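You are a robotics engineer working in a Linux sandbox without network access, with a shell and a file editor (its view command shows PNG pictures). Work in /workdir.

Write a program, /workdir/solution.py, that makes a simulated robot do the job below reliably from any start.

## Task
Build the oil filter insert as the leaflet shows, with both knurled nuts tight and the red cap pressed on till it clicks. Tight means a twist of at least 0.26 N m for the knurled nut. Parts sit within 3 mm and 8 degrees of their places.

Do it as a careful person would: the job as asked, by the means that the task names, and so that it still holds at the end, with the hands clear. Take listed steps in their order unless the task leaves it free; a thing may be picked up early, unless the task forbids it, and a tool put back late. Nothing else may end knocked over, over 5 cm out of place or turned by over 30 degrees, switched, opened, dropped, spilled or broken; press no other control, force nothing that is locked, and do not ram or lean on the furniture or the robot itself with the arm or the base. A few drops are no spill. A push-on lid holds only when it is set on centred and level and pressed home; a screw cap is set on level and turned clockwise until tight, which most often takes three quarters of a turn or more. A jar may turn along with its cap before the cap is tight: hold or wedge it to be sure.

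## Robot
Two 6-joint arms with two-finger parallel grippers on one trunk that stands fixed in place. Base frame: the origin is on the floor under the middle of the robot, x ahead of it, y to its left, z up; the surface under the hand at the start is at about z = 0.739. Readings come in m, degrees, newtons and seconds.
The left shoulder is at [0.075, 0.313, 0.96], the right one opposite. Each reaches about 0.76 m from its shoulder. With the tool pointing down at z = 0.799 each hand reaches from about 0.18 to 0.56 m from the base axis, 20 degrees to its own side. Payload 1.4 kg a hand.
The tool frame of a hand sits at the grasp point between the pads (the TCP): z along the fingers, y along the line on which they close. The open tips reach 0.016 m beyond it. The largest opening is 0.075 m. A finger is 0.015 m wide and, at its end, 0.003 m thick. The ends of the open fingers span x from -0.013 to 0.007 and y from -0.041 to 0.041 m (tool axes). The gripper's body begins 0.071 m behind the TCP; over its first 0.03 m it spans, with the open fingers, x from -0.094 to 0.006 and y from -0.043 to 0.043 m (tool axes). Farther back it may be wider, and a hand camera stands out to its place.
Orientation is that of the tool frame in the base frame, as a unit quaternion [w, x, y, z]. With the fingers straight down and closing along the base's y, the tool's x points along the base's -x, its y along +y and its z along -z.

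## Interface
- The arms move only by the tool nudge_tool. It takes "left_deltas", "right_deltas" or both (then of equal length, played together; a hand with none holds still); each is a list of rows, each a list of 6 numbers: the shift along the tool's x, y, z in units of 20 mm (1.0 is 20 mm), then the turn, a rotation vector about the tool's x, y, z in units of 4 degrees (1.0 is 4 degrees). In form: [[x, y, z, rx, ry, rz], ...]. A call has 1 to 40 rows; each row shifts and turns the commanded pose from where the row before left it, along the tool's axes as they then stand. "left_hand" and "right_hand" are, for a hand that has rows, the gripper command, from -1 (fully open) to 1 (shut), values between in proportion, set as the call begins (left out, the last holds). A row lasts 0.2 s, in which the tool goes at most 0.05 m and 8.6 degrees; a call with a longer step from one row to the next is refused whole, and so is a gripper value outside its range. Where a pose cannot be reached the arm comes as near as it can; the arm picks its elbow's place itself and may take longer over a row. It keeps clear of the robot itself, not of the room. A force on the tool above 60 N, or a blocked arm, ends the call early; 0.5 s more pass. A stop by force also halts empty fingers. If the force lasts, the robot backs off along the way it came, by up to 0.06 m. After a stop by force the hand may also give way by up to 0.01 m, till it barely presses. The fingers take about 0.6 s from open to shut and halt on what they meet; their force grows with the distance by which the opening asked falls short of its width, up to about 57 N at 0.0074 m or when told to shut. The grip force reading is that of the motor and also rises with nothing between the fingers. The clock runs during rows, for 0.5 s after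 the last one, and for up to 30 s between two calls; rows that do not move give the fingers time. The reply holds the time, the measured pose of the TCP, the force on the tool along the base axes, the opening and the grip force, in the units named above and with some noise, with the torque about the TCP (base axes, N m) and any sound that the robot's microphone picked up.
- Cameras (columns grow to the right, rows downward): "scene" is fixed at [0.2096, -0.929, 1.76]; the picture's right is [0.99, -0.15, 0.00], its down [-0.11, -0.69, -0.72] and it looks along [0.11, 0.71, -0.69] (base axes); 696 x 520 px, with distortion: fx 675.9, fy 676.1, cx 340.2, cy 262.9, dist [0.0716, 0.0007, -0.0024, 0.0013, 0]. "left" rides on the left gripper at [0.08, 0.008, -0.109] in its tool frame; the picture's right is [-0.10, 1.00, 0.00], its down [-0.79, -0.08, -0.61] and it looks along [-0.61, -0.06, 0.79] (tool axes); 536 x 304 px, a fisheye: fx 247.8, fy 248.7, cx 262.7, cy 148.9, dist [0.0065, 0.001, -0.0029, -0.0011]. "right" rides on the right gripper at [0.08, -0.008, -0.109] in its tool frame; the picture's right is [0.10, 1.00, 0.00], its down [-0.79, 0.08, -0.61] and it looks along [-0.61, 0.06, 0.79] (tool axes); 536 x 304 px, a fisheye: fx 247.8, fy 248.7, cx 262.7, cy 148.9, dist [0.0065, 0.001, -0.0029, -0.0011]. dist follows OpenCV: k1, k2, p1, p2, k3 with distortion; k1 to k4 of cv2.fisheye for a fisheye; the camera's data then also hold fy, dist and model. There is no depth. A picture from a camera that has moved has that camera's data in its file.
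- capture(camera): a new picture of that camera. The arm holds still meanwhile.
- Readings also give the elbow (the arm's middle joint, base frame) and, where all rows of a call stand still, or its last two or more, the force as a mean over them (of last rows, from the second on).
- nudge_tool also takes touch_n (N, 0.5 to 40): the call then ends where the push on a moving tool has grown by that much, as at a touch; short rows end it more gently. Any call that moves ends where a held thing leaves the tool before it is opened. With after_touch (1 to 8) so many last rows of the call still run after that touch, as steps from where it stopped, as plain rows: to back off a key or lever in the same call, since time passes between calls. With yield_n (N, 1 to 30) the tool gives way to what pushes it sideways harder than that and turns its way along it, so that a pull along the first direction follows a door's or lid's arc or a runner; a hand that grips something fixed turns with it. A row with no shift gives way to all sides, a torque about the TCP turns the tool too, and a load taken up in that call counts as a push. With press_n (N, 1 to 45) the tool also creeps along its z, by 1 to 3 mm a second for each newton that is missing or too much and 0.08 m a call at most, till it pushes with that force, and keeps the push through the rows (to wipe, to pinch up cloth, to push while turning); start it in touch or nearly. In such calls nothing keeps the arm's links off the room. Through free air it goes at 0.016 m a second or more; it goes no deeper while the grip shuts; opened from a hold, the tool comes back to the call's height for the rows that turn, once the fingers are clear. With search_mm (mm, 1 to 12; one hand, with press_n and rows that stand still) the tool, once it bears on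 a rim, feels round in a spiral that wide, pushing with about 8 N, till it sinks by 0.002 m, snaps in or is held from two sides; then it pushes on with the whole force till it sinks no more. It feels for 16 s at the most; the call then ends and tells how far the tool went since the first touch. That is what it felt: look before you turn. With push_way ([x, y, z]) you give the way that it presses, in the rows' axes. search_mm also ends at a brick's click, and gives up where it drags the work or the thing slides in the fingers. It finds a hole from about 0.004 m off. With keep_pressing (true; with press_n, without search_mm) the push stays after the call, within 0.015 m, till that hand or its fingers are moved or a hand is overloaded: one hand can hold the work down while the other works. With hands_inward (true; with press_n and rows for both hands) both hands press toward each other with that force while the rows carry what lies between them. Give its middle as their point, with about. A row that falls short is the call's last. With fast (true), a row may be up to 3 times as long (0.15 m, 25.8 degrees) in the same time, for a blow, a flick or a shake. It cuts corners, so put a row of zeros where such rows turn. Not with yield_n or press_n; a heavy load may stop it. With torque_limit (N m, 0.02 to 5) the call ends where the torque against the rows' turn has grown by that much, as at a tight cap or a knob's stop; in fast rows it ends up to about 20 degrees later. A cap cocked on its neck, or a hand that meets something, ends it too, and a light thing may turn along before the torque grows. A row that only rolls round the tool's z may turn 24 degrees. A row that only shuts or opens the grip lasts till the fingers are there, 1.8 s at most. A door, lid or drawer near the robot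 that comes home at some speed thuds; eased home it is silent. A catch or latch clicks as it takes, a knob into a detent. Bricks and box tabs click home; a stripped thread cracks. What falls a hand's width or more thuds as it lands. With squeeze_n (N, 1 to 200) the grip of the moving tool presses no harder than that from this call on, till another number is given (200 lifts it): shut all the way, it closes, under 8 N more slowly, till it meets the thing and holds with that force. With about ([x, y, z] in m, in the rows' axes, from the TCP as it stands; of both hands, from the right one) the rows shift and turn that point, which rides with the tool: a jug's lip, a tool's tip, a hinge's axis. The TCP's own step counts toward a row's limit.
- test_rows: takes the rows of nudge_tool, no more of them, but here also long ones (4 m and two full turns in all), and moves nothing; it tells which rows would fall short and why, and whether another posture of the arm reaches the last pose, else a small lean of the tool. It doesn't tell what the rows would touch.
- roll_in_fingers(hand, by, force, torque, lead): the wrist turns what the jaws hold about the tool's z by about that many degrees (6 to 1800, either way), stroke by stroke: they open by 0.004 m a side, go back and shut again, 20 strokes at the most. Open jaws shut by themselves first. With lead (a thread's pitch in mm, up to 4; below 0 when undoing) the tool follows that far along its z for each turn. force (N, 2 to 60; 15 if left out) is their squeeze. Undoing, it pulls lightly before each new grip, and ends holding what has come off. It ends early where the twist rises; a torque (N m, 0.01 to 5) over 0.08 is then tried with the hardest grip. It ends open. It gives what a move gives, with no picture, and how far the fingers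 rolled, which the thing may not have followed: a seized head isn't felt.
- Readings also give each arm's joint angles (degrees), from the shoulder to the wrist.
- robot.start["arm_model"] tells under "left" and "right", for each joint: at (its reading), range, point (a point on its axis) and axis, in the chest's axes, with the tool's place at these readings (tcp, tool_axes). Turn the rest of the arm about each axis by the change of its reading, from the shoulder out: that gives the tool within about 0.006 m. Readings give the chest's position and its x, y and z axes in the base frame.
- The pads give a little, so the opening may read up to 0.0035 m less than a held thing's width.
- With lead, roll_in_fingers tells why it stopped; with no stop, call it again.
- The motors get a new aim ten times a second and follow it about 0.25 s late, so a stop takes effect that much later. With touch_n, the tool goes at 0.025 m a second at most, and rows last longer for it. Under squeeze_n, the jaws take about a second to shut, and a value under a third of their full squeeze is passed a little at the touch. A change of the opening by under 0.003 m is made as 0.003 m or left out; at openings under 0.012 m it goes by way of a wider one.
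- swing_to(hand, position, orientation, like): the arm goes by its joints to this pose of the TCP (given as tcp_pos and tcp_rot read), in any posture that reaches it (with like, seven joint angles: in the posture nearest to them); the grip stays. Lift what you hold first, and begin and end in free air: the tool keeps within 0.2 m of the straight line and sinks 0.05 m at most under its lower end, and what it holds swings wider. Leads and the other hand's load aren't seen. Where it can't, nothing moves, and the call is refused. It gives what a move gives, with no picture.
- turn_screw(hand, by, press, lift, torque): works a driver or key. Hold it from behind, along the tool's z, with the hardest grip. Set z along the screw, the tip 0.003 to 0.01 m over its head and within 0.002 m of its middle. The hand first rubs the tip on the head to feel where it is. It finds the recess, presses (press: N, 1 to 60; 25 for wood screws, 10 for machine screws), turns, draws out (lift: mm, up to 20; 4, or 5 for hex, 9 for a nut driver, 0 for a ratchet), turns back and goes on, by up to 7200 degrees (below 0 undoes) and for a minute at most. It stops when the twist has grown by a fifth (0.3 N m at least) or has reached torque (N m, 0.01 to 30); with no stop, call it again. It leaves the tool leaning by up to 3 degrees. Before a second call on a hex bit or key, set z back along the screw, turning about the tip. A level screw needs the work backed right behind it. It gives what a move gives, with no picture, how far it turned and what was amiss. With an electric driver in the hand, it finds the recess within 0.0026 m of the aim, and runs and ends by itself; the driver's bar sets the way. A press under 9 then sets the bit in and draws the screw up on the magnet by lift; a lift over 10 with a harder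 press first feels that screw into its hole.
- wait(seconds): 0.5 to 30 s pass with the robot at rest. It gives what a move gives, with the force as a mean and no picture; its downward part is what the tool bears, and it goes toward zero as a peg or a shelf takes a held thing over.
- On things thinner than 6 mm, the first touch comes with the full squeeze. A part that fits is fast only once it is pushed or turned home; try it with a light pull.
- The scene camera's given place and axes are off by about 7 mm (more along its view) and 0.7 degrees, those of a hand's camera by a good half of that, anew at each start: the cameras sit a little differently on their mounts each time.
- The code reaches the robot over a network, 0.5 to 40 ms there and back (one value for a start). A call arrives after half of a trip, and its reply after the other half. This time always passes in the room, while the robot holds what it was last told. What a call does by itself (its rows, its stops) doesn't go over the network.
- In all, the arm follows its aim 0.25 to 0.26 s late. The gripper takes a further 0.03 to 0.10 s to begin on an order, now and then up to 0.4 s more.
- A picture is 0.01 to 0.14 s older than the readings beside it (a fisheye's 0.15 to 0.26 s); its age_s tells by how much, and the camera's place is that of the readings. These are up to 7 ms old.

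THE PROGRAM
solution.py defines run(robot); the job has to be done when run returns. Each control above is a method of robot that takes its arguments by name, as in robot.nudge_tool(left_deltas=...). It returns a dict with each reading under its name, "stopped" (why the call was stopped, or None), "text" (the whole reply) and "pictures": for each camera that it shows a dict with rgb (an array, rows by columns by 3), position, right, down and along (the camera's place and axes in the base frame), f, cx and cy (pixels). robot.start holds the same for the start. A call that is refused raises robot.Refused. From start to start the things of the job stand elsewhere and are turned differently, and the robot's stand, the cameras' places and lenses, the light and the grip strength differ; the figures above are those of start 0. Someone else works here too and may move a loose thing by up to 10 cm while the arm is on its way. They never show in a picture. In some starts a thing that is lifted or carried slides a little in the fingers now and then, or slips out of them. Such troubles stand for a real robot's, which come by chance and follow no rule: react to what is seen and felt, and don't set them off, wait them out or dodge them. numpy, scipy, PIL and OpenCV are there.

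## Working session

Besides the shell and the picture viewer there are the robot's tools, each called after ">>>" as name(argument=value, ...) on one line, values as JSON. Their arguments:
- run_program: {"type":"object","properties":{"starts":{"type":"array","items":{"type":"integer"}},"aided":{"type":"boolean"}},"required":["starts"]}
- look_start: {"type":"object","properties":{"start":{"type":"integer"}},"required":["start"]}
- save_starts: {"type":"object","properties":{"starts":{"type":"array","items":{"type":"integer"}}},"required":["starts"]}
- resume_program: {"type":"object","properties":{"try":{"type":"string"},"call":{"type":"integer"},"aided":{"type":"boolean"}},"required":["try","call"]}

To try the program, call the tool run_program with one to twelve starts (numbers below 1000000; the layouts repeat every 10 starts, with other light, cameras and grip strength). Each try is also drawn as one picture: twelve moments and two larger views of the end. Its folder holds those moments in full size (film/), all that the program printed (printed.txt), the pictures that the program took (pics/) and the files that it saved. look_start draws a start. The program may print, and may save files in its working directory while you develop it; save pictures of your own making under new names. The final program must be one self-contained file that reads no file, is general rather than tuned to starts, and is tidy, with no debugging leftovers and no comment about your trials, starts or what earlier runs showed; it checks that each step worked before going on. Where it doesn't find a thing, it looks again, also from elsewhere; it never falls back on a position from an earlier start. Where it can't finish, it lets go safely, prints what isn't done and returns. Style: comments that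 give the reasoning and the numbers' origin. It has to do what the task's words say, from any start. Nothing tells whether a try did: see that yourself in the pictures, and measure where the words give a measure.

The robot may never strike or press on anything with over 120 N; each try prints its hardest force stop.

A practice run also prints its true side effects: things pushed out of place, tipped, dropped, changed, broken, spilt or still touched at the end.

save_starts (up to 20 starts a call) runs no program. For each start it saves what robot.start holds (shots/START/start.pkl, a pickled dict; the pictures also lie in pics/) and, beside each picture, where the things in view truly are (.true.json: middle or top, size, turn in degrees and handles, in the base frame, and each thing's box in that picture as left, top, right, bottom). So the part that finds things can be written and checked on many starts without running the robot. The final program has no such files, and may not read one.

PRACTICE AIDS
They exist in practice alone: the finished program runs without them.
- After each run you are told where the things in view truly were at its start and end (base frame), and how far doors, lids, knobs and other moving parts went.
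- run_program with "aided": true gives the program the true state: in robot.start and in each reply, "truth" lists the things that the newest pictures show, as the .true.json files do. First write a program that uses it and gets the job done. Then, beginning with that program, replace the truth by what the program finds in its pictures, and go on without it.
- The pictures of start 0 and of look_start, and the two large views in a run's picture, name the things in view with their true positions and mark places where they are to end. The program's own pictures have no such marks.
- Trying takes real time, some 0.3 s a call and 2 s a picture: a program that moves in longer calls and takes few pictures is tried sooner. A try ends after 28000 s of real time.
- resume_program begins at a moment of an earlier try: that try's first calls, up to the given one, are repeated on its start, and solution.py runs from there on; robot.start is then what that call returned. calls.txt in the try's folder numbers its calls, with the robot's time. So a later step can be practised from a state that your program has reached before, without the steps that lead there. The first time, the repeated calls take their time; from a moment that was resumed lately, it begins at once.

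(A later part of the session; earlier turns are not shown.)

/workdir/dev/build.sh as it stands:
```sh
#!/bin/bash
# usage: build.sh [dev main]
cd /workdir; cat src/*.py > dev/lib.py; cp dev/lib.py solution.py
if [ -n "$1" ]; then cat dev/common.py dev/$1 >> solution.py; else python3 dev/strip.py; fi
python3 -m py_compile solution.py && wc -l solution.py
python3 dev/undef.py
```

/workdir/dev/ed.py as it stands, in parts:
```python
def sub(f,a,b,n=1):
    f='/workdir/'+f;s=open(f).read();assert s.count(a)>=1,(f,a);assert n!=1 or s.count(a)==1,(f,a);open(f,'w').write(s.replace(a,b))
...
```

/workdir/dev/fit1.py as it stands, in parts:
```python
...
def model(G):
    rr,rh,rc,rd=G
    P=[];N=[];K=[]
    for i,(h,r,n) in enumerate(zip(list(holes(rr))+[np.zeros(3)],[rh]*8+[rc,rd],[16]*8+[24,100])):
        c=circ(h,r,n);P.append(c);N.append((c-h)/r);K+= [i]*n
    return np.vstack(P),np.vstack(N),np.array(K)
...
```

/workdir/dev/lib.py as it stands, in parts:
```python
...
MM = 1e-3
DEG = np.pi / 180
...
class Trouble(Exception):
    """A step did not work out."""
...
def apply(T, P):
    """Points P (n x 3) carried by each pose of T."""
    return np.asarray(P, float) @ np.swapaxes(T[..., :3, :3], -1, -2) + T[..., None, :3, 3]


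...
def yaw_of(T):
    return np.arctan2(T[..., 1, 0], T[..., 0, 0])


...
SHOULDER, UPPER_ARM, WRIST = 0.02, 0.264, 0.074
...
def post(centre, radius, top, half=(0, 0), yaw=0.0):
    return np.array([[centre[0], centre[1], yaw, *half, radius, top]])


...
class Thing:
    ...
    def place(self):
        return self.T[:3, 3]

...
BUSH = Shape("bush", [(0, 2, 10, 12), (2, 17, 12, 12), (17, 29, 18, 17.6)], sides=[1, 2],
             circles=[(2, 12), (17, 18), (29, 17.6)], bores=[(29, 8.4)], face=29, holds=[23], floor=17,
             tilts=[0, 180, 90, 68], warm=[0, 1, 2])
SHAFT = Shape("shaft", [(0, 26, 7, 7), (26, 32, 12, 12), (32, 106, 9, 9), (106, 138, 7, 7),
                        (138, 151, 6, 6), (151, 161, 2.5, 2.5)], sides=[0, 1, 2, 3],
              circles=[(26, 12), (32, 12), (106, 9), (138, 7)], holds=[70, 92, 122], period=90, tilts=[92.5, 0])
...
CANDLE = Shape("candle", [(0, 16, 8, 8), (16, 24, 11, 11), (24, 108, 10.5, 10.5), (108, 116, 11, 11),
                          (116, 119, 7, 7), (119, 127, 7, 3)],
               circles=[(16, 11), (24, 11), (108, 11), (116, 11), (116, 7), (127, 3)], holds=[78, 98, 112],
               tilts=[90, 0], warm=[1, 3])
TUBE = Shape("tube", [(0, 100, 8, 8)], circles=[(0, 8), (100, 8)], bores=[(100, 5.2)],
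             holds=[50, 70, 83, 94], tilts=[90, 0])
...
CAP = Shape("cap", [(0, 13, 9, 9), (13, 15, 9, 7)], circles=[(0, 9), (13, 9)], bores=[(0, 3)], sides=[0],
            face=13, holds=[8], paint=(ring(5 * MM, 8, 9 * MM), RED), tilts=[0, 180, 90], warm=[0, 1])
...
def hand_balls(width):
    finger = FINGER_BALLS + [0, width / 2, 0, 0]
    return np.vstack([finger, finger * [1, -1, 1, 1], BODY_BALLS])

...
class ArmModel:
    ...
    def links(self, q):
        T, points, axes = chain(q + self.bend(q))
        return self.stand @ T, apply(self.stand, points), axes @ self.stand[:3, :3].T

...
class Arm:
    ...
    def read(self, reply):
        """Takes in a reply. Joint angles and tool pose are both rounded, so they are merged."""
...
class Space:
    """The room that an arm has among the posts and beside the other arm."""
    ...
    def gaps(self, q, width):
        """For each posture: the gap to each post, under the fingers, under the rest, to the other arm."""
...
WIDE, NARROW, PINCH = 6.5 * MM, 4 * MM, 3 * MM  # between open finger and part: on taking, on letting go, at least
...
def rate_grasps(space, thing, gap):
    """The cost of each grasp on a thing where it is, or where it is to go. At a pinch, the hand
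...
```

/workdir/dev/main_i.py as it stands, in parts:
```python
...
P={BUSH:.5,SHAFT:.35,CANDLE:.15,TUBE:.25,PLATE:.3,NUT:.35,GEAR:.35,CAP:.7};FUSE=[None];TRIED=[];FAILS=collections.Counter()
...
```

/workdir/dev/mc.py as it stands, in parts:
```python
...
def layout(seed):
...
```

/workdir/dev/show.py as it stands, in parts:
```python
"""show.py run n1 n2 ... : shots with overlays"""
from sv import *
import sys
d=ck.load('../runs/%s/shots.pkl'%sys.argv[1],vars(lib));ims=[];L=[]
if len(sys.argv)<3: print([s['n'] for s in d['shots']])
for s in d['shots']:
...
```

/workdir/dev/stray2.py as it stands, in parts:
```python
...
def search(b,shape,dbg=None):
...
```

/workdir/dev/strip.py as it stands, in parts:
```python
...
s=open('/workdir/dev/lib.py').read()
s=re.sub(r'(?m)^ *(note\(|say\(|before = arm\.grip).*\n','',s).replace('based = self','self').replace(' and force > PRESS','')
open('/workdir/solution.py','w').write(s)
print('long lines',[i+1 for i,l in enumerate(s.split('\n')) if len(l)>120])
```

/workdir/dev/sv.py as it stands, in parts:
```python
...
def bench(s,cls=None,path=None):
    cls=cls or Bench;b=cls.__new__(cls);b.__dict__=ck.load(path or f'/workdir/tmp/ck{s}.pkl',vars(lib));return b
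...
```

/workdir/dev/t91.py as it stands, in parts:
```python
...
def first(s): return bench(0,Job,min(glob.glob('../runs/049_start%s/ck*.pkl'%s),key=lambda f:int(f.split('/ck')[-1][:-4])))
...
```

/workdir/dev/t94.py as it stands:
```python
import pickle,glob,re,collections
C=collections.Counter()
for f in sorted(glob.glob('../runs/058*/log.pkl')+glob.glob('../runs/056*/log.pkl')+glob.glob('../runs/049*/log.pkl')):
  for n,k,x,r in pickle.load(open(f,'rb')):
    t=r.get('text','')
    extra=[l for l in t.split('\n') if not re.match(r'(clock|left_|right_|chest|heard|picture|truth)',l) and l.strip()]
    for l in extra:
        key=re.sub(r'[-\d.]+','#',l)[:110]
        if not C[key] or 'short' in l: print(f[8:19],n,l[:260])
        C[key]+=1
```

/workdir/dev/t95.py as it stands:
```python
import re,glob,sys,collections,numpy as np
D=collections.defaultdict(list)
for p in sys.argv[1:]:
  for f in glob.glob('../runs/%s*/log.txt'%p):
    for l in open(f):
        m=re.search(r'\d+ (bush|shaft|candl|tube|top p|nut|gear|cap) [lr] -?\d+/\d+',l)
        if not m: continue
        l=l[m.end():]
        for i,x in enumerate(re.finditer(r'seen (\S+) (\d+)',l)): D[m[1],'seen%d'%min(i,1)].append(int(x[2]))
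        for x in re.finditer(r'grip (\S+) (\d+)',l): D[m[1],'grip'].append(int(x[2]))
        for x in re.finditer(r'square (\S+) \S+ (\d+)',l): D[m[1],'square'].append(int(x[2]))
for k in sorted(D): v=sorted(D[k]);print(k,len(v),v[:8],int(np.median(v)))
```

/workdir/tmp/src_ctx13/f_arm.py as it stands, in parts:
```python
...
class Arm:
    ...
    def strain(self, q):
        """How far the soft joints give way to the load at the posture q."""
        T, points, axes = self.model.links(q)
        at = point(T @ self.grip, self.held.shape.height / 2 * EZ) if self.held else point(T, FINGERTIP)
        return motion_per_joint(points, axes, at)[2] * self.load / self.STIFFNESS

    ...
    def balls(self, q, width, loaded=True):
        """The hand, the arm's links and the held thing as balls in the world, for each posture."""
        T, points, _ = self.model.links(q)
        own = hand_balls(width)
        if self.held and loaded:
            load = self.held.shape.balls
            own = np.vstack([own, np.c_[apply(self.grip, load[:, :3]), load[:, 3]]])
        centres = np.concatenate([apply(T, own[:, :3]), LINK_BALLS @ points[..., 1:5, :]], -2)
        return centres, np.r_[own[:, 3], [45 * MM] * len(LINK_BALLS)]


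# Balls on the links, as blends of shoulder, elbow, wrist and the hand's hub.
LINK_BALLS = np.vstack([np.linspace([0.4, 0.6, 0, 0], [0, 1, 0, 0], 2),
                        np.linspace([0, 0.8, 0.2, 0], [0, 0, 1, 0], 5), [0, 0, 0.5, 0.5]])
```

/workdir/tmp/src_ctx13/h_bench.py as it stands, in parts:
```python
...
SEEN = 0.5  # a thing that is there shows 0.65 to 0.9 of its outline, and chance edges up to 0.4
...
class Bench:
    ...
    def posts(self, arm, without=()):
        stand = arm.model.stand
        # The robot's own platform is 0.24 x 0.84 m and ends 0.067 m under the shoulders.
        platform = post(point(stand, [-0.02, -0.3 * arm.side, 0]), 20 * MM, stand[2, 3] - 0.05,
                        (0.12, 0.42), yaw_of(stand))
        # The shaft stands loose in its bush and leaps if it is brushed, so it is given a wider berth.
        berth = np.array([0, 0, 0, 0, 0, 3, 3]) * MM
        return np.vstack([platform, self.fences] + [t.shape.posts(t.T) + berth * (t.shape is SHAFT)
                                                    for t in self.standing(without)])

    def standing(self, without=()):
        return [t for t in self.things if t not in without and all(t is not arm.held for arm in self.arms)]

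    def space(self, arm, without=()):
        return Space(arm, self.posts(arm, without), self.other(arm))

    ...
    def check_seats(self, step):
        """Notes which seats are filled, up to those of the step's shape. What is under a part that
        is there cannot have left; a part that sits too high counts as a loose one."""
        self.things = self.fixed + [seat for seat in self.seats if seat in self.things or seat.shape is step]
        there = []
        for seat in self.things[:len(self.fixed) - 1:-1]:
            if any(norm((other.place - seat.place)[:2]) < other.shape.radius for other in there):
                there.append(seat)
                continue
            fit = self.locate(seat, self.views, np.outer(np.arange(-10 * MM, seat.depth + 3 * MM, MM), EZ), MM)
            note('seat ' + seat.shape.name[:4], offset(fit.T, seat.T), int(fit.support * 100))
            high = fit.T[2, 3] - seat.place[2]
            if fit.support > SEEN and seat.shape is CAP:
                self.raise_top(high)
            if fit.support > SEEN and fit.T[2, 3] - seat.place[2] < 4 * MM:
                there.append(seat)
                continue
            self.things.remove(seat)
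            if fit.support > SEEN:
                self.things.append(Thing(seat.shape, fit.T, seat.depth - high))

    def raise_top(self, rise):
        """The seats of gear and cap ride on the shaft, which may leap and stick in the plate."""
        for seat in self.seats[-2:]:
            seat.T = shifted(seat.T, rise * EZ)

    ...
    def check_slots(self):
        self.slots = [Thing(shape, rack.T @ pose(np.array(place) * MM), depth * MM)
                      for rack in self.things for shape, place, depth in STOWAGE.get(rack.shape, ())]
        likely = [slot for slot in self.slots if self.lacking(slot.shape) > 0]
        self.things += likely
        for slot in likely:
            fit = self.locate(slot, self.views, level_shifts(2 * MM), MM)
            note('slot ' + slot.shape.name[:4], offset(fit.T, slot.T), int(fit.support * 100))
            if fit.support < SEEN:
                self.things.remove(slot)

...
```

View /workdir/tmp/m2.png

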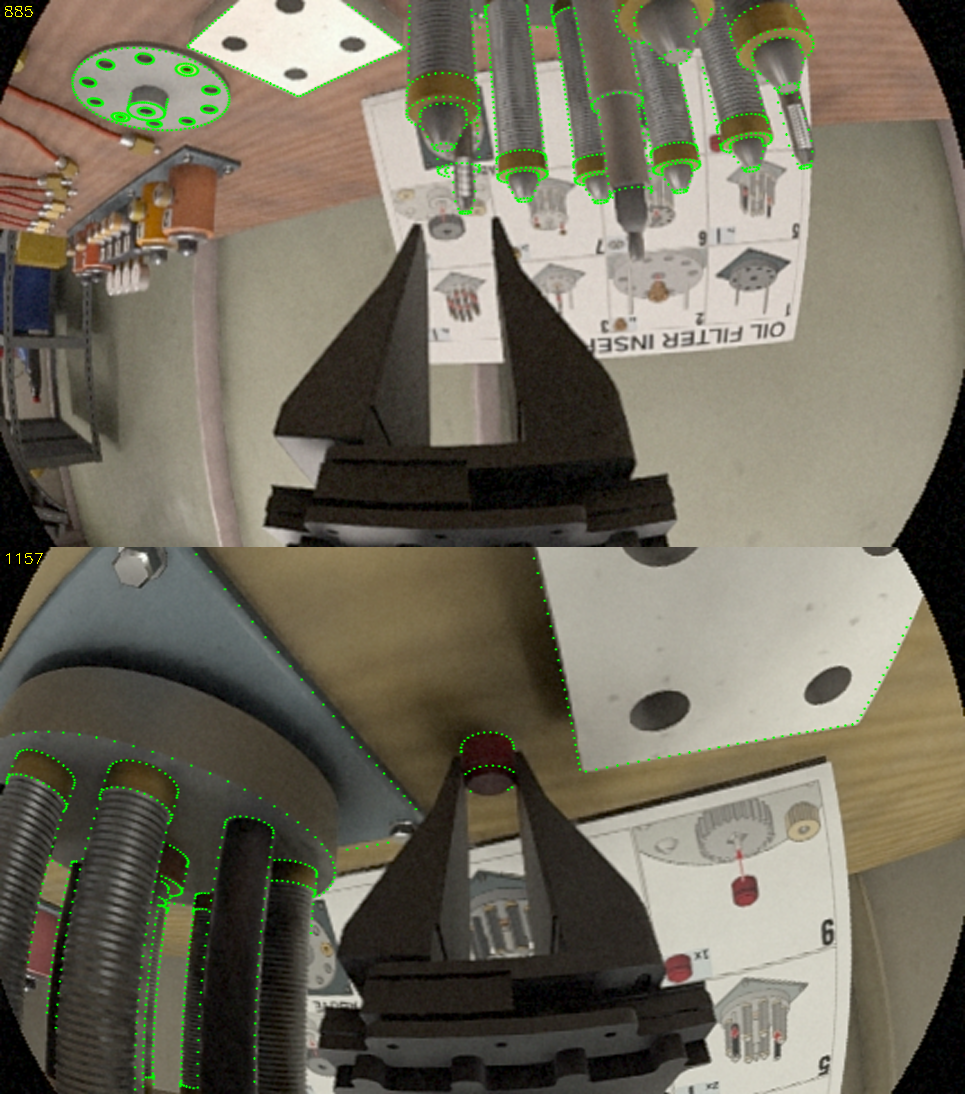

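```bash
cd /workdir/dev; cat > t96.py <<'E'
import re,glob,sys,collections,numpy as np
D=collections.defaultdict(list)
for p in sys.argv[1:]:
  for f in sorted(glob.glob('../runs/%s*/log.txt'%p)):
    for l in open(f):
        m=re.search(r'(\d+) stock',l)
        if not m: continue
        for x in re.finditer(r'(seat|slot|found) (.{3,4}) (\S+) (\d+)',l):
            D[x[1],x[2]].append(int(x[4]))
            if 44<=int(x[4])<=58: print(f[8:19],m[1],x[0])
for k in sorted(D): print(k,np.histogram(D[k],[0,30,35,40,45,50,55,60,65,70,101])[0])
E
python3 t96.py 049 056 058
```

```text
056_start52 46281 found cap 95.6,141.4,0.4 54
056_start53 1002 seat nut 0.1,0.2,1.3 55
056_start53 181080 seat nut 0.1,0.1,1.4 45
056_start53 1188 seat nut 0.3,-0.2,1.9 44
056_start54 1059 seat cap 1.7,-2.9,-8.5 44
056_start59 852 seat gear 0.3,-0.1,1.4 55
056_start59 852 found cap 155.1,-39.6,1.1 58
058_start62 173 found bush -135.7,128.6,-1.3 56
058_start62 1456 found nut -125.9,6.1,1.9 53
058_start62 1622 seat cap 1.6,-1.7,-1.2 45
058_start63 109 found cap -197.3,381.6,-0.0 57
058_start63 199 found cap -196.9,381.5,-0.0 51
058_start63 711 found cap -197.1,381.0,-0.1 51
058_start63 804 found cap -197.2,380.1,-0.1 58
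058_start64 881 seat tube 1.6,-2.9,4.8 54
058_start67 844 seat shaf 1.1,-0.7,-2.1 57
058_start67 907 seat tube 2.2,-2.7,2.8 52
058_start69 109 found cap -116.5,-9.0,-0.3 58
058_start69 199 found cap -116.4,-8.9,-0.3 57
058_start70 1136 seat cap 0.8,-0.2,0.4 49
058_start71 447 seat cand -2.9,0.1,0.4 50
058_start71 526 seat cand 0.6,0.1,-4.3 46
058_start71 941 seat tube 4.6,1.4,0.3 45
('found', 'bush') [ 0  0  0  0  0  0  1  0  0 34]
('found', 'cand') [  0   0   0   0   0   0   0   0   0 446]
('found', 'cap') [  0   0   0   0   0   3   5  12  15 182]
('found', 'gear') [  0   0   0   0   0   0   0   0   0 202]
('found', 'nut') [  0   0   0   0   0   1   0   0   1 384]
('found', 'shaf') [  0   0   0   0   0   0   0   0   0 223]
('found', 'top ') [  0   0   0   0   0   0   0   0   0 183]
('seat', 'bush') [ 7 26 16  3  0  0  0  0  0 10]
('seat', 'cand') [ 98  56  13   1   1   1   0   0   5 579]
('seat', 'cap') [0 1 4 4 2 0 0 0 0 3]
('seat', 'gear') [7 2 2 1 0 0 1 1 2 7]
('seat', 'nut') [10  5  0  2  1  0  1  0  1 52]
('seat', 'shaf') [13  0  1  1  0  0  1  2  9 79]
('seat', 'top ') [ 5 17  6  0  0  0  0  0  0 23]
('seat', 'tube') [ 2  3  7  6  1  2  0  1  0 58]
('slot', 'cand') [328  15   1   0   0   0   0   0   0 824]
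('slot', 'shaf') [33  0  0  0  0  0  0  0  2 60]
('slot', 'tube') [  7   2   0   0   0   0   0   0   1 306]
```

```bash
cd /workdir/dev; cat mc.py ed.py; cat t92.py t67.py
```

```text
"""random layouts, ideal motion and perception: mc.py first last"""
from t95 import *
lib.note=lambda *a:None;LOGT=[];lib.say=lambda *a,**k:LOGT.append(' '.join(map(str,a)));lib.PRESS=0;lib.NUTYAW=lambda a:''
X=pickle.load(open('../tmp/X.pkl','rb'))
class R0: n=''
def send(a,postures,opening=None,**o):
    if opening is not None: a.opening=opening;a.width=opening or a.next_width
    a.aim=np.array(postures[-1]);a.load=0;a.motors=a.aim;return False
Arm.send=send;Arm.SLACK=Arm.LASH=np.zeros(6);Arm.look=lambda a:None;Arm.bear=lambda *a:None
def push(a,f): a.heard='snap'
Arm.push=push
og=Job.grasp
def grasp(b,arm,t,i): arm.next_width=t.shape.width_at(t.shape.holds[i[0]])-1.2*MM;og(b,arm,t,i)
Job.grasp=grasp;Job.confirm=lambda b,a,t,r:shifted(t.T,b.rng.normal(0,.5*MM,3)*[1,1,.3]) if r>.003 else t.T
def cg(b,arm): arm.grip=moved(arm.grip,b.rng.normal(0,[.3*MM]*3+[.2*DEG]*3))
Job.check_grip=cg
def sq(b,v): b.seats[-2].T=upright(b.seats[-2].place,b.spin)
Job.sight_square=sq;Job.examine=lambda b,t:True
def la(b,step=None):
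    for a in b.arms: b.stand_aside(a)
Job.look_around=la;Job.get_ready=lambda b:None
def tighten(b,seat):
    nut=Thing(NUT,upright([*seat.place[:2],PLATE_TOP+MM]));arm,g,f,l=b.strokes(nut);b.stand_aside(b.other(arm));T=upright(nut.place,f)@g
    b.go_near(arm,T,2*(NUT.radius+NARROW+MM));arm.approach(T,(14,5));arm.trace(upright(nut.place,np.linspace(f,l,9))@g);arm.trace(upright(nut.place,np.linspace(l,f,9))@g);b.withdraw(arm);b.fast.append(seat);b.arcs.append(round((f-l)/DEG));seat.T=upright([*seat.place[:2],PLATE_TOP])
Job.tighten=tighten
def layout(seed):
    r=np.random.default_rng(seed);b=first(40+seed%10);b.tried=[];b.arcs=[];b.spin=r.uniform(-.7,.7)*(r.random()<.3)
    S=upright([r.uniform(-.535,-.41),r.uniform(-.12,.11),r.uniform(.212,.23)],r.uniform(-7,7)*DEG)
    for a in b.arms:
        m=a.model;m.x=X[r.integers(len(X))].copy();m.x[9]=r.normal(0,X[:,9].std());m.trim*=0;m.stand=S@pose(.3*a.side*EY);a.robot=R0;a.lash=a.slack=a.droop=np.zeros(6);a.aim=a.motors
    while True:
        b.things=list(b.fixed)
        for sh,xs,ys,yaw in [(RACK,(-.17,.05),(.15,.22),25),(RACK,(-.17,.05),(-.22,-.145),25),(HOLDER,(-.16,.09),(.34,.395),35),(PLATE,(-.14,.1),(-.36,-.3),10)]+[(sh,(-.215,.15),(-.39,.39),180) for sh in(GEAR,BUSH,NUT,NUT,CAP)]:
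            for _ in range(200):
                t=Thing(sh,upright([r.uniform(*xs),r.uniform(*ys),0],r.uniform(-yaw,yaw)*DEG))
                pts=apply(t.T,sh.edges[:,:3])*[1,1,0];P=np.vstack([b.fences]+[o.shape.posts(o.T) for o in b.things])
                if post_gaps(pts[None],np.zeros(len(pts)),P).min()>6*MM and min(norm((t.place-a.model.stand[:3,3])[:2]) for a in b.arms)<.62: break
            else: break
            b.things.append(t)
        else: break
    b.slots=[Thing(shape,rack.T@pose(np.array(place)*MM),depth*MM) for rack in b.things for shape,place,depth in STOWAGE.get(rack.shape,())];b.things+=b.slots
    return b
if __name__=='__main__':
  lib.print=lambda *a:None
  for seed in (range(*map(int,sys.argv[1].split(':'))) if ':' in sys.argv[1] else map(int,sys.argv[1:])):
    b=layout(seed);LOGT.clear();t0=time.time();Job.ATTEMPTS=3
    try: b.build();res=''
    except Trouble as e: res='FAIL %s #%d'%(e,b.seats.index(b.to_do()[0]))
    tr=[l.split('TROUBLE')[1].strip() for l in LOGT if 'TROUBLE' in l];st=[l.split()[0] for l in LOGT if 'STOP' in l]
    print(seed,res,sorted(set(tr)),st,min(b.arcs+[999]),'d4',*[round(a.model.x[9]/DEG,1) for a in b.arms],'far',*[round(norm(a.model.stand[:2,3]),2) for a in b.arms],'%.0fs'%(time.time()-t0),flush=True)
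def sub(f,a,b,n=1):
    f='/workdir/'+f;s=open(f).read();assert s.count(a)>=1,(f,a);assert n!=1 or s.count(a)==1,(f,a);open(f,'w').write(s.replace(a,b))
def between(f,a,b,new):
    f='/workdir/'+f;s=open(f).read();i=s.index(a);j=s.index(b,i) if b else len(s);open(f,'w').write(s[:i]+new+s[j:])
"""natural rattles of bush and shaft"""
import pickle,glob,sys,numpy as np
for f in sorted(sum([glob.glob('../runs/%s*/log.pkl'%p) for p in sys.argv[1:]],[])):
    try: log=pickle.load(open(f,'rb'))
    except Exception: continue
    S={};out=[];z0=None;last=-9;bz=[]
    for n,k,a,r in log:
        T={t['name']:t for t in r.get('truth') or []};old=dict(S);S.update(T)
        if 'bronze bush' not in S or 'drive shaft' not in S: continue
        b,s=(np.array(S[k]['centre'])*1e3 for k in('bronze bush','drive shaft'))
        if z0 is None and np.hypot(*(b-s)[:2])<4 and 60<(s-b)[2]<110: z0=b[2];n0=n;c0=b
        if z0 is None: continue
        d=[abs((S[k]['yaw']-old[k]['yaw']+180)%360-180) for k in('bronze bush','drive shaft')]
        if (d[0]>6 or d[1]>8) and n-last>3:
            lv=lambda k,h:round(old[k]['centre'][2]*1e3-z0-h) if k in old and np.hypot(*(np.array(old[k]['centre'])*1e3-c0)[:2])<6 else None
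            ph=[(k[0],v) for k,h in(('drive shaft',69),('top plate',113.5),('gear wheel',132),('retaining cap',147.5)) if (v:=lv(k,h)) is not None]
            h='left' if 'left_deltas' in a else 'right'
            out.append('%d(+%d)%s b%.0f s%.0f dz%.0f/%.0f%s%s'%(n,n-n0,ph[-1:] and '%s%d'%ph[-1],*d,b[2]-z0,s[2]-z0-69,' open' if a.get(h+'_hand',1)<1 else '',' STOP'*bool(r.get('stopped'))));last=n
            if abs(b[2]-z0)>3 or np.hypot(*(b-s)[:2])>8: break
    print(f[8:-8].replace('_start','/'),'-' if z0 is None else '; '.join(out[:4]))
import sys,re,glob
for pre in sys.argv[1:]:
  for f in sorted(glob.glob('/workdir/runs/%s*/log.txt'%pre)):
    out=[];n=0
    for l in open(f):
        t=l.split()
        if len(t)<4 or not t[0].isdigit() or t[2] not in 'lr': continue
        n+=1
        g=[[float(x) for x in t[i+1].split(',')] for i,w in enumerate(t) if w=='grip']
        for k,x in enumerate(g[:3]):
            if max(map(abs,x))>3.2: out.append('%s#%d:%.0f,%.0f'%(t[1],k,x[0],x[2]))
        if 'slipped' in l: out.append('%s#%d:OUT'%(t[1],len(g)))
    print(f.split('/')[-2],n,*out)
```

```bash
cd /workdir/dev; ls __pycache__ | tr '\n' ' '; ls t9*.py t1??.py 2>/dev/null | tr '\n' ' '; mv t95.py supports.py; mv t96.py stocks.py; mv t94.py texts.py; python3 - <<'E'
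import marshal,dis,glob
f=glob.glob('__pycache__/t95*.pyc')
if f:
    c=marshal.loads(open(f[0],'rb').read()[16:]);print(c.co_names)
    for k in c.co_consts:
        if hasattr(k,'co_name') and k.co_name=='first': dis.dis(k)
E
```

```text
ck.cpython-313.pyc devbot.cpython-313.pyc kin.cpython-313.pyc rec.cpython-313.pyc t9.py t90.py t91.py t92.py t93.py t94.py t95.py t96.py 
```

```bash
cd /workdir/dev; python3 - <<'E'
from ed import *
sub('dev/mc.py','from t95 import *\n',"from sv import *\nimport sys\ndef first(s): return bench(0,Job,'../runs/058_start%d/ck109.pkl'%(62+s%10))\n")
sub('src/f_arm.py','''        T, points, _ = self.model.links(q)
        own = hand_balls(width)''','''        T, points, axes = self.model.links(q)
        own = hand_balls(width)''')
sub('src/f_arm.py','''        centres = np.concatenate([apply(T, own[:, :3]), LINK_BALLS @ points[..., 1:5, :]], -2)
        return centres, np.r_[own[:, 3], [45 * MM] * len(LINK_BALLS)]''','''        motor = points[..., 4:5, :] - 30 * MM * axes[..., 4:5, :]  # the fifth joint's stands out along its axis
        centres = np.concatenate([apply(T, own[:, :3]), LINK_BALLS @ points[..., 1:5, :], motor], -2)
        return centres, np.r_[own[:, 3], [45 * MM] * (len(LINK_BALLS) + 1)]''')
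sub('src/h_bench.py','''                        (0.12, 0.42), yaw_of(stand))
''','''                        (0.12, 0.42), yaw_of(stand))
        shoulder = post(stand[:3, 3], 60 * MM, stand[2, 3] + 0.09)
''')
sub('src/h_bench.py','''        return np.vstack([platform, self.fences] + [t.shape.posts(t.T) + berth * (t.shape is SHAFT)
                                                    for t in self.standing(without)])''','''        things = [t.shape.posts(t.T) + berth * (t.shape is SHAFT) for t in self.standing(without)]
        return np.vstack([platform, shoulder, self.fences, *things])''')
E
ls ../runs/058_start*/ck109.pkl | wc -l; ./build.sh main_a.py; cat > t100.py <<'E'
from sv import *
b=bench(0,Job,'../runs/058_start68/ck431.pkl');a=b.arms[0]
for q in ([-30.4,-20.58,137.29,72.31,42.35,-57.5],[-26.37,-20.9,137.72,67.02,48.09,-46.16],[6.25,-25.14,141.67,21.81,92.24,47.52],[0,27,93,60,90,0],[0,70,30,30,90,0],[0,85,30,30,90,0]):
    q=np.array(q)*DEG;print(b.space(a).gaps(q[None],0)[0,:2]*1e3)
    c,r=a.balls(q,0);n=len(hand_balls(0));_,P,_=a.model.links(q);U=np.linspace(P[1],P[2],8);d=cdist(c[:n],U)-r[:n,None];print('  upper arm axis',d.min(0)*1e3)
E
python3 t100.py
```

```text
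10
2217 solution.py
ATTR? fit any 1715
[40.    4.29]
  upper arm axis [ 49.    60.86  86.03 117.21 151.08 178.81 202.85 230.05]
[37.45 -0.33]
  upper arm axis [ 47.08  55.03  78.47 109.04 142.7  177.84 208.85 236.01]
[40.    8.24]
  upper arm axis [152.02 164.   182.5  192.92 207.26 226.25 248.96 274.59]
[40.   15.56]
  upper arm axis [218.4  197.65 181.95 172.56 170.43 175.8  188.08 206.13]
[40. 40.]
  upper arm axis [497.13 464.18 431.98 400.71 370.58 339.01 303.92 269.45]
[40. 40.]
  upper arm axis [497.27 464.32 432.11 400.84 370.71 339.05 303.95 269.48]
```

```bash
cd /workdir/dev; python3 - <<'E'
from ed import *
sub('src/h_bench.py','post(stand[:3, 3], 60 * MM, stand[2, 3] + 0.09)','post(stand[:3, 3], SHOULDER + LINK_RADIUS, stand[2, 3] + LINK_RADIUS)')
sub('src/f_arm.py','[45 * MM] * (len','[LINK_RADIUS] * (len')
sub('src/f_arm.py','LINK_BALLS = np.vstack','LINK_RADIUS = 45 * MM\nLINK_BALLS = np.vstack')
sub('src/h_bench.py','''        self.things = self.fixed + [seat for seat in self.seats if seat in self.things or seat.shape is step]
        there = []
''','''        noted, there = self.things, []
        self.things = self.fixed + [seat for seat in self.seats if seat in noted or seat.shape is step]
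''')
sub('src/h_bench.py','''            high = fit.T[2, 3] - seat.place[2]
            if fit.support > SEEN and seat.shape is CAP:
                self.raise_top(high)
            if fit.support > SEEN and fit.T[2, 3] - seat.place[2] < 4 * MM:
                there.append(seat)
                continue
            self.things.remove(seat)
            if fit.support > SEEN:
''','''            # The edges of its neighbours can pass for a part, so one that was not put there has to show more.
            shows, high = fit.support > SEEN + 0.1 * (seat not in noted), fit.T[2, 3] - seat.place[2]
            if shows and seat.shape is CAP:
                self.raise_top(high)
            if shows and fit.T[2, 3] - seat.place[2] < 4 * MM:
                there.append(seat)
                continue
            self.things.remove(seat)
            if shows:
''')
sub('src/j_job.py','''        if fit.support < SEEN:
            raise Trouble(f"the {shape.name} does not sit''','''        if fit.support < 0.85 * SEEN:  # the dark fingers and their shadow swallow some of its edges
            raise Trouble(f"the {shape.name} does not sit''')
E
./build.sh main_a.py; python3 t100.py | grep -v upper; cat > t101.py <<'E'
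"""a seat is emptied late: can it be refilled?"""
from mc import *
lib.print=lambda *a:None
for seed in range(*map(int,sys.argv[1].split(':'))):
    b=layout(seed);out=[]
    loose=[t for t in b.things if t.shape not in(BUSH,SHAFT,CANDLE,TUBE)]
    for k in range(0,10):
        seat=b.seats[k];b.things=loose+[s for s in b.seats[:12] if s is not seat and not(k==0 and s.shape is SHAFT)]
        c=min(rate_grasps(Space(a,b.posts(a)),seat,g).min()+5*(g==PINCH) for a in b.arms for g in(NARROW,PINCH))
        out.append('%.1f'%c)
    print(seed,*out,flush=True)
E
python3 t101.py 0:14
```

```text
2219 solution.py
ATTR? fit any 1717
[40.   -0.71]
[37.45 -5.33]
[40. 40.]
[40. 40.]
[40. 40.]
[40. 40.]
0 inf 0.1 0.2 0.2 0.2 0.2 0.2 0.2 0.2 0.2
1 inf 0.1 0.3 0.2 0.2 0.2 0.2 0.2 0.2 0.2
2 inf 0.1 0.2 0.2 0.2 0.2 0.2 0.2 0.2 0.2
3 inf 0.1 0.2 0.2 0.2 0.2 0.2 0.2 0.2 0.2
4 inf 0.1 0.2 0.2 0.2 0.2 0.2 0.2 0.2 0.2
5 inf 0.1 0.2 0.2 0.2 0.2 0.2 0.2 0.2 0.2
6 inf 0.1 0.2 0.2 0.2 0.2 0.2 0.2 0.2 0.2
7 inf 0.1 0.2 0.2 0.2 0.2 0.2 0.2 0.2 0.2
8 inf 0.1 0.2 0.2 0.2 0.2 0.2 0.2 0.2 0.2
9 inf 0.1 0.2 0.2 0.2 0.2 0.2 0.2 0.2 0.2
10 inf 0.1 0.2 0.2 0.2 0.2 0.2 0.2 0.2 0.2
11 inf 0.1 0.2 0.2 0.2 0.2 0.2 0.2 0.2 0.2
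12 inf 0.1 0.2 0.3 0.2 0.2 0.2 0.2 0.2 0.2
13 inf 0.1 0.2 0.2 0.2 0.2 0.2 0.2 0.2 0.2
```

```bash
cd /workdir/dev; (python3 mc.py 0:10 > ../tmp/mc_a.txt &  python3 mc.py 10:20 > ../tmp/mc_b.txt; wait); cat ../tmp/mc_a.txt ../tmp/mc_b.txt; python3 t92.py 058; python3 t67.py 058
```

```text
0  [] ['nut'] 105 d4 1.3 -0.9 far 0.59 0.65 24s
1  [] [] 97 d4 0.8 0.5 far 0.65 0.56 25s
2  [] [] 132 d4 1.0 0.4 far 0.49 0.58 24s
3  [] [] 128 d4 -0.3 -1.2 far 0.53 0.52 24s
4  [] [] 132 d4 0.2 -2.2 far 0.45 0.58 29s
5  [] [] 112 d4 -1.1 1.0 far 0.52 0.6 17s
6  [] [] 120 d4 1.8 0.9 far 0.57 0.58 24s
7  [] [] 127 d4 1.8 -0.7 far 0.52 0.55 27s
8  [] [] 120 d4 1.2 1.3 far 0.61 0.56 23s
9  [] [] 127 d4 0.3 -0.5 far 0.61 0.49 25s
10  ['the gear is held so that it cannot be set in'] [] 127 d4 1.2 0.6 far 0.46 0.6 26s
11  [] [] 128 d4 -0.1 1.0 far 0.52 0.59 21s
12  [] [] 105 d4 -1.8 -0.1 far 0.54 0.65 25s
13  [] [] 132 d4 0.0 -0.7 far 0.52 0.54 25s
14  [] [] 127 d4 0.7 1.4 far 0.59 0.5 22s
15  [] [] 128 d4 1.1 -1.9 far 0.5 0.66 20s
16  [] [] 90 d4 1.6 0.7 far 0.55 0.65 22s
17  [] [] 120 d4 -1.1 -1.2 far 0.53 0.58 26s
18  [] [] 112 d4 0.8 2.2 far 0.54 0.64 25s
19  [] [] 98 d4 -0.8 0.8 far 0.55 0.63 22s
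058/62 291(+8)d0 b75 s49 dz17/-94 STOP
058/63 
058/64 
058/65 -
058/66 
058/67 
058/68 -
058/69 -
058/70 1256(+1032)r0 b97 s34 dz0/0 open
058/71 
058_start62 23 bush#1:OUT shaft#3:OUT candl#1:8,9 candl#1:OUT candl#1:OUT candl#1:OUT tube#1:OUT tube#1:OUT tube#1:-3,4 nut#1:OUT cap#0:2,-3 cap#1:OUT
058_start63 18 shaft#1:OUT nut#1:OUT gear#2:OUT
058_start64 17 candl#1:OUT candl#1:OUT nut#1:OUT
058_start65 2 shaft#1:OUT
058_start66 18 candl#1:OUT tube#1:OUT gear#1:OUT
058_start67 15 candl#1:OUT candl#1:OUT tube#1:OUT nut#1:OUT cap#1:OUT
058_start68 1 bush#1:OUT
058_start69 2 shaft#1:OUT
058_start70 19 shaft#1:OUT candl#1:OUT gear#1:OUT cap#1:OUT
058_start71 17 bush#1:OUT shaft#1:OUT candl#1:OUT candl#1:OUT candl#1:OUT tube#1:OUT nut#1:OUT gear#1:OUT cap#1:OUT
```

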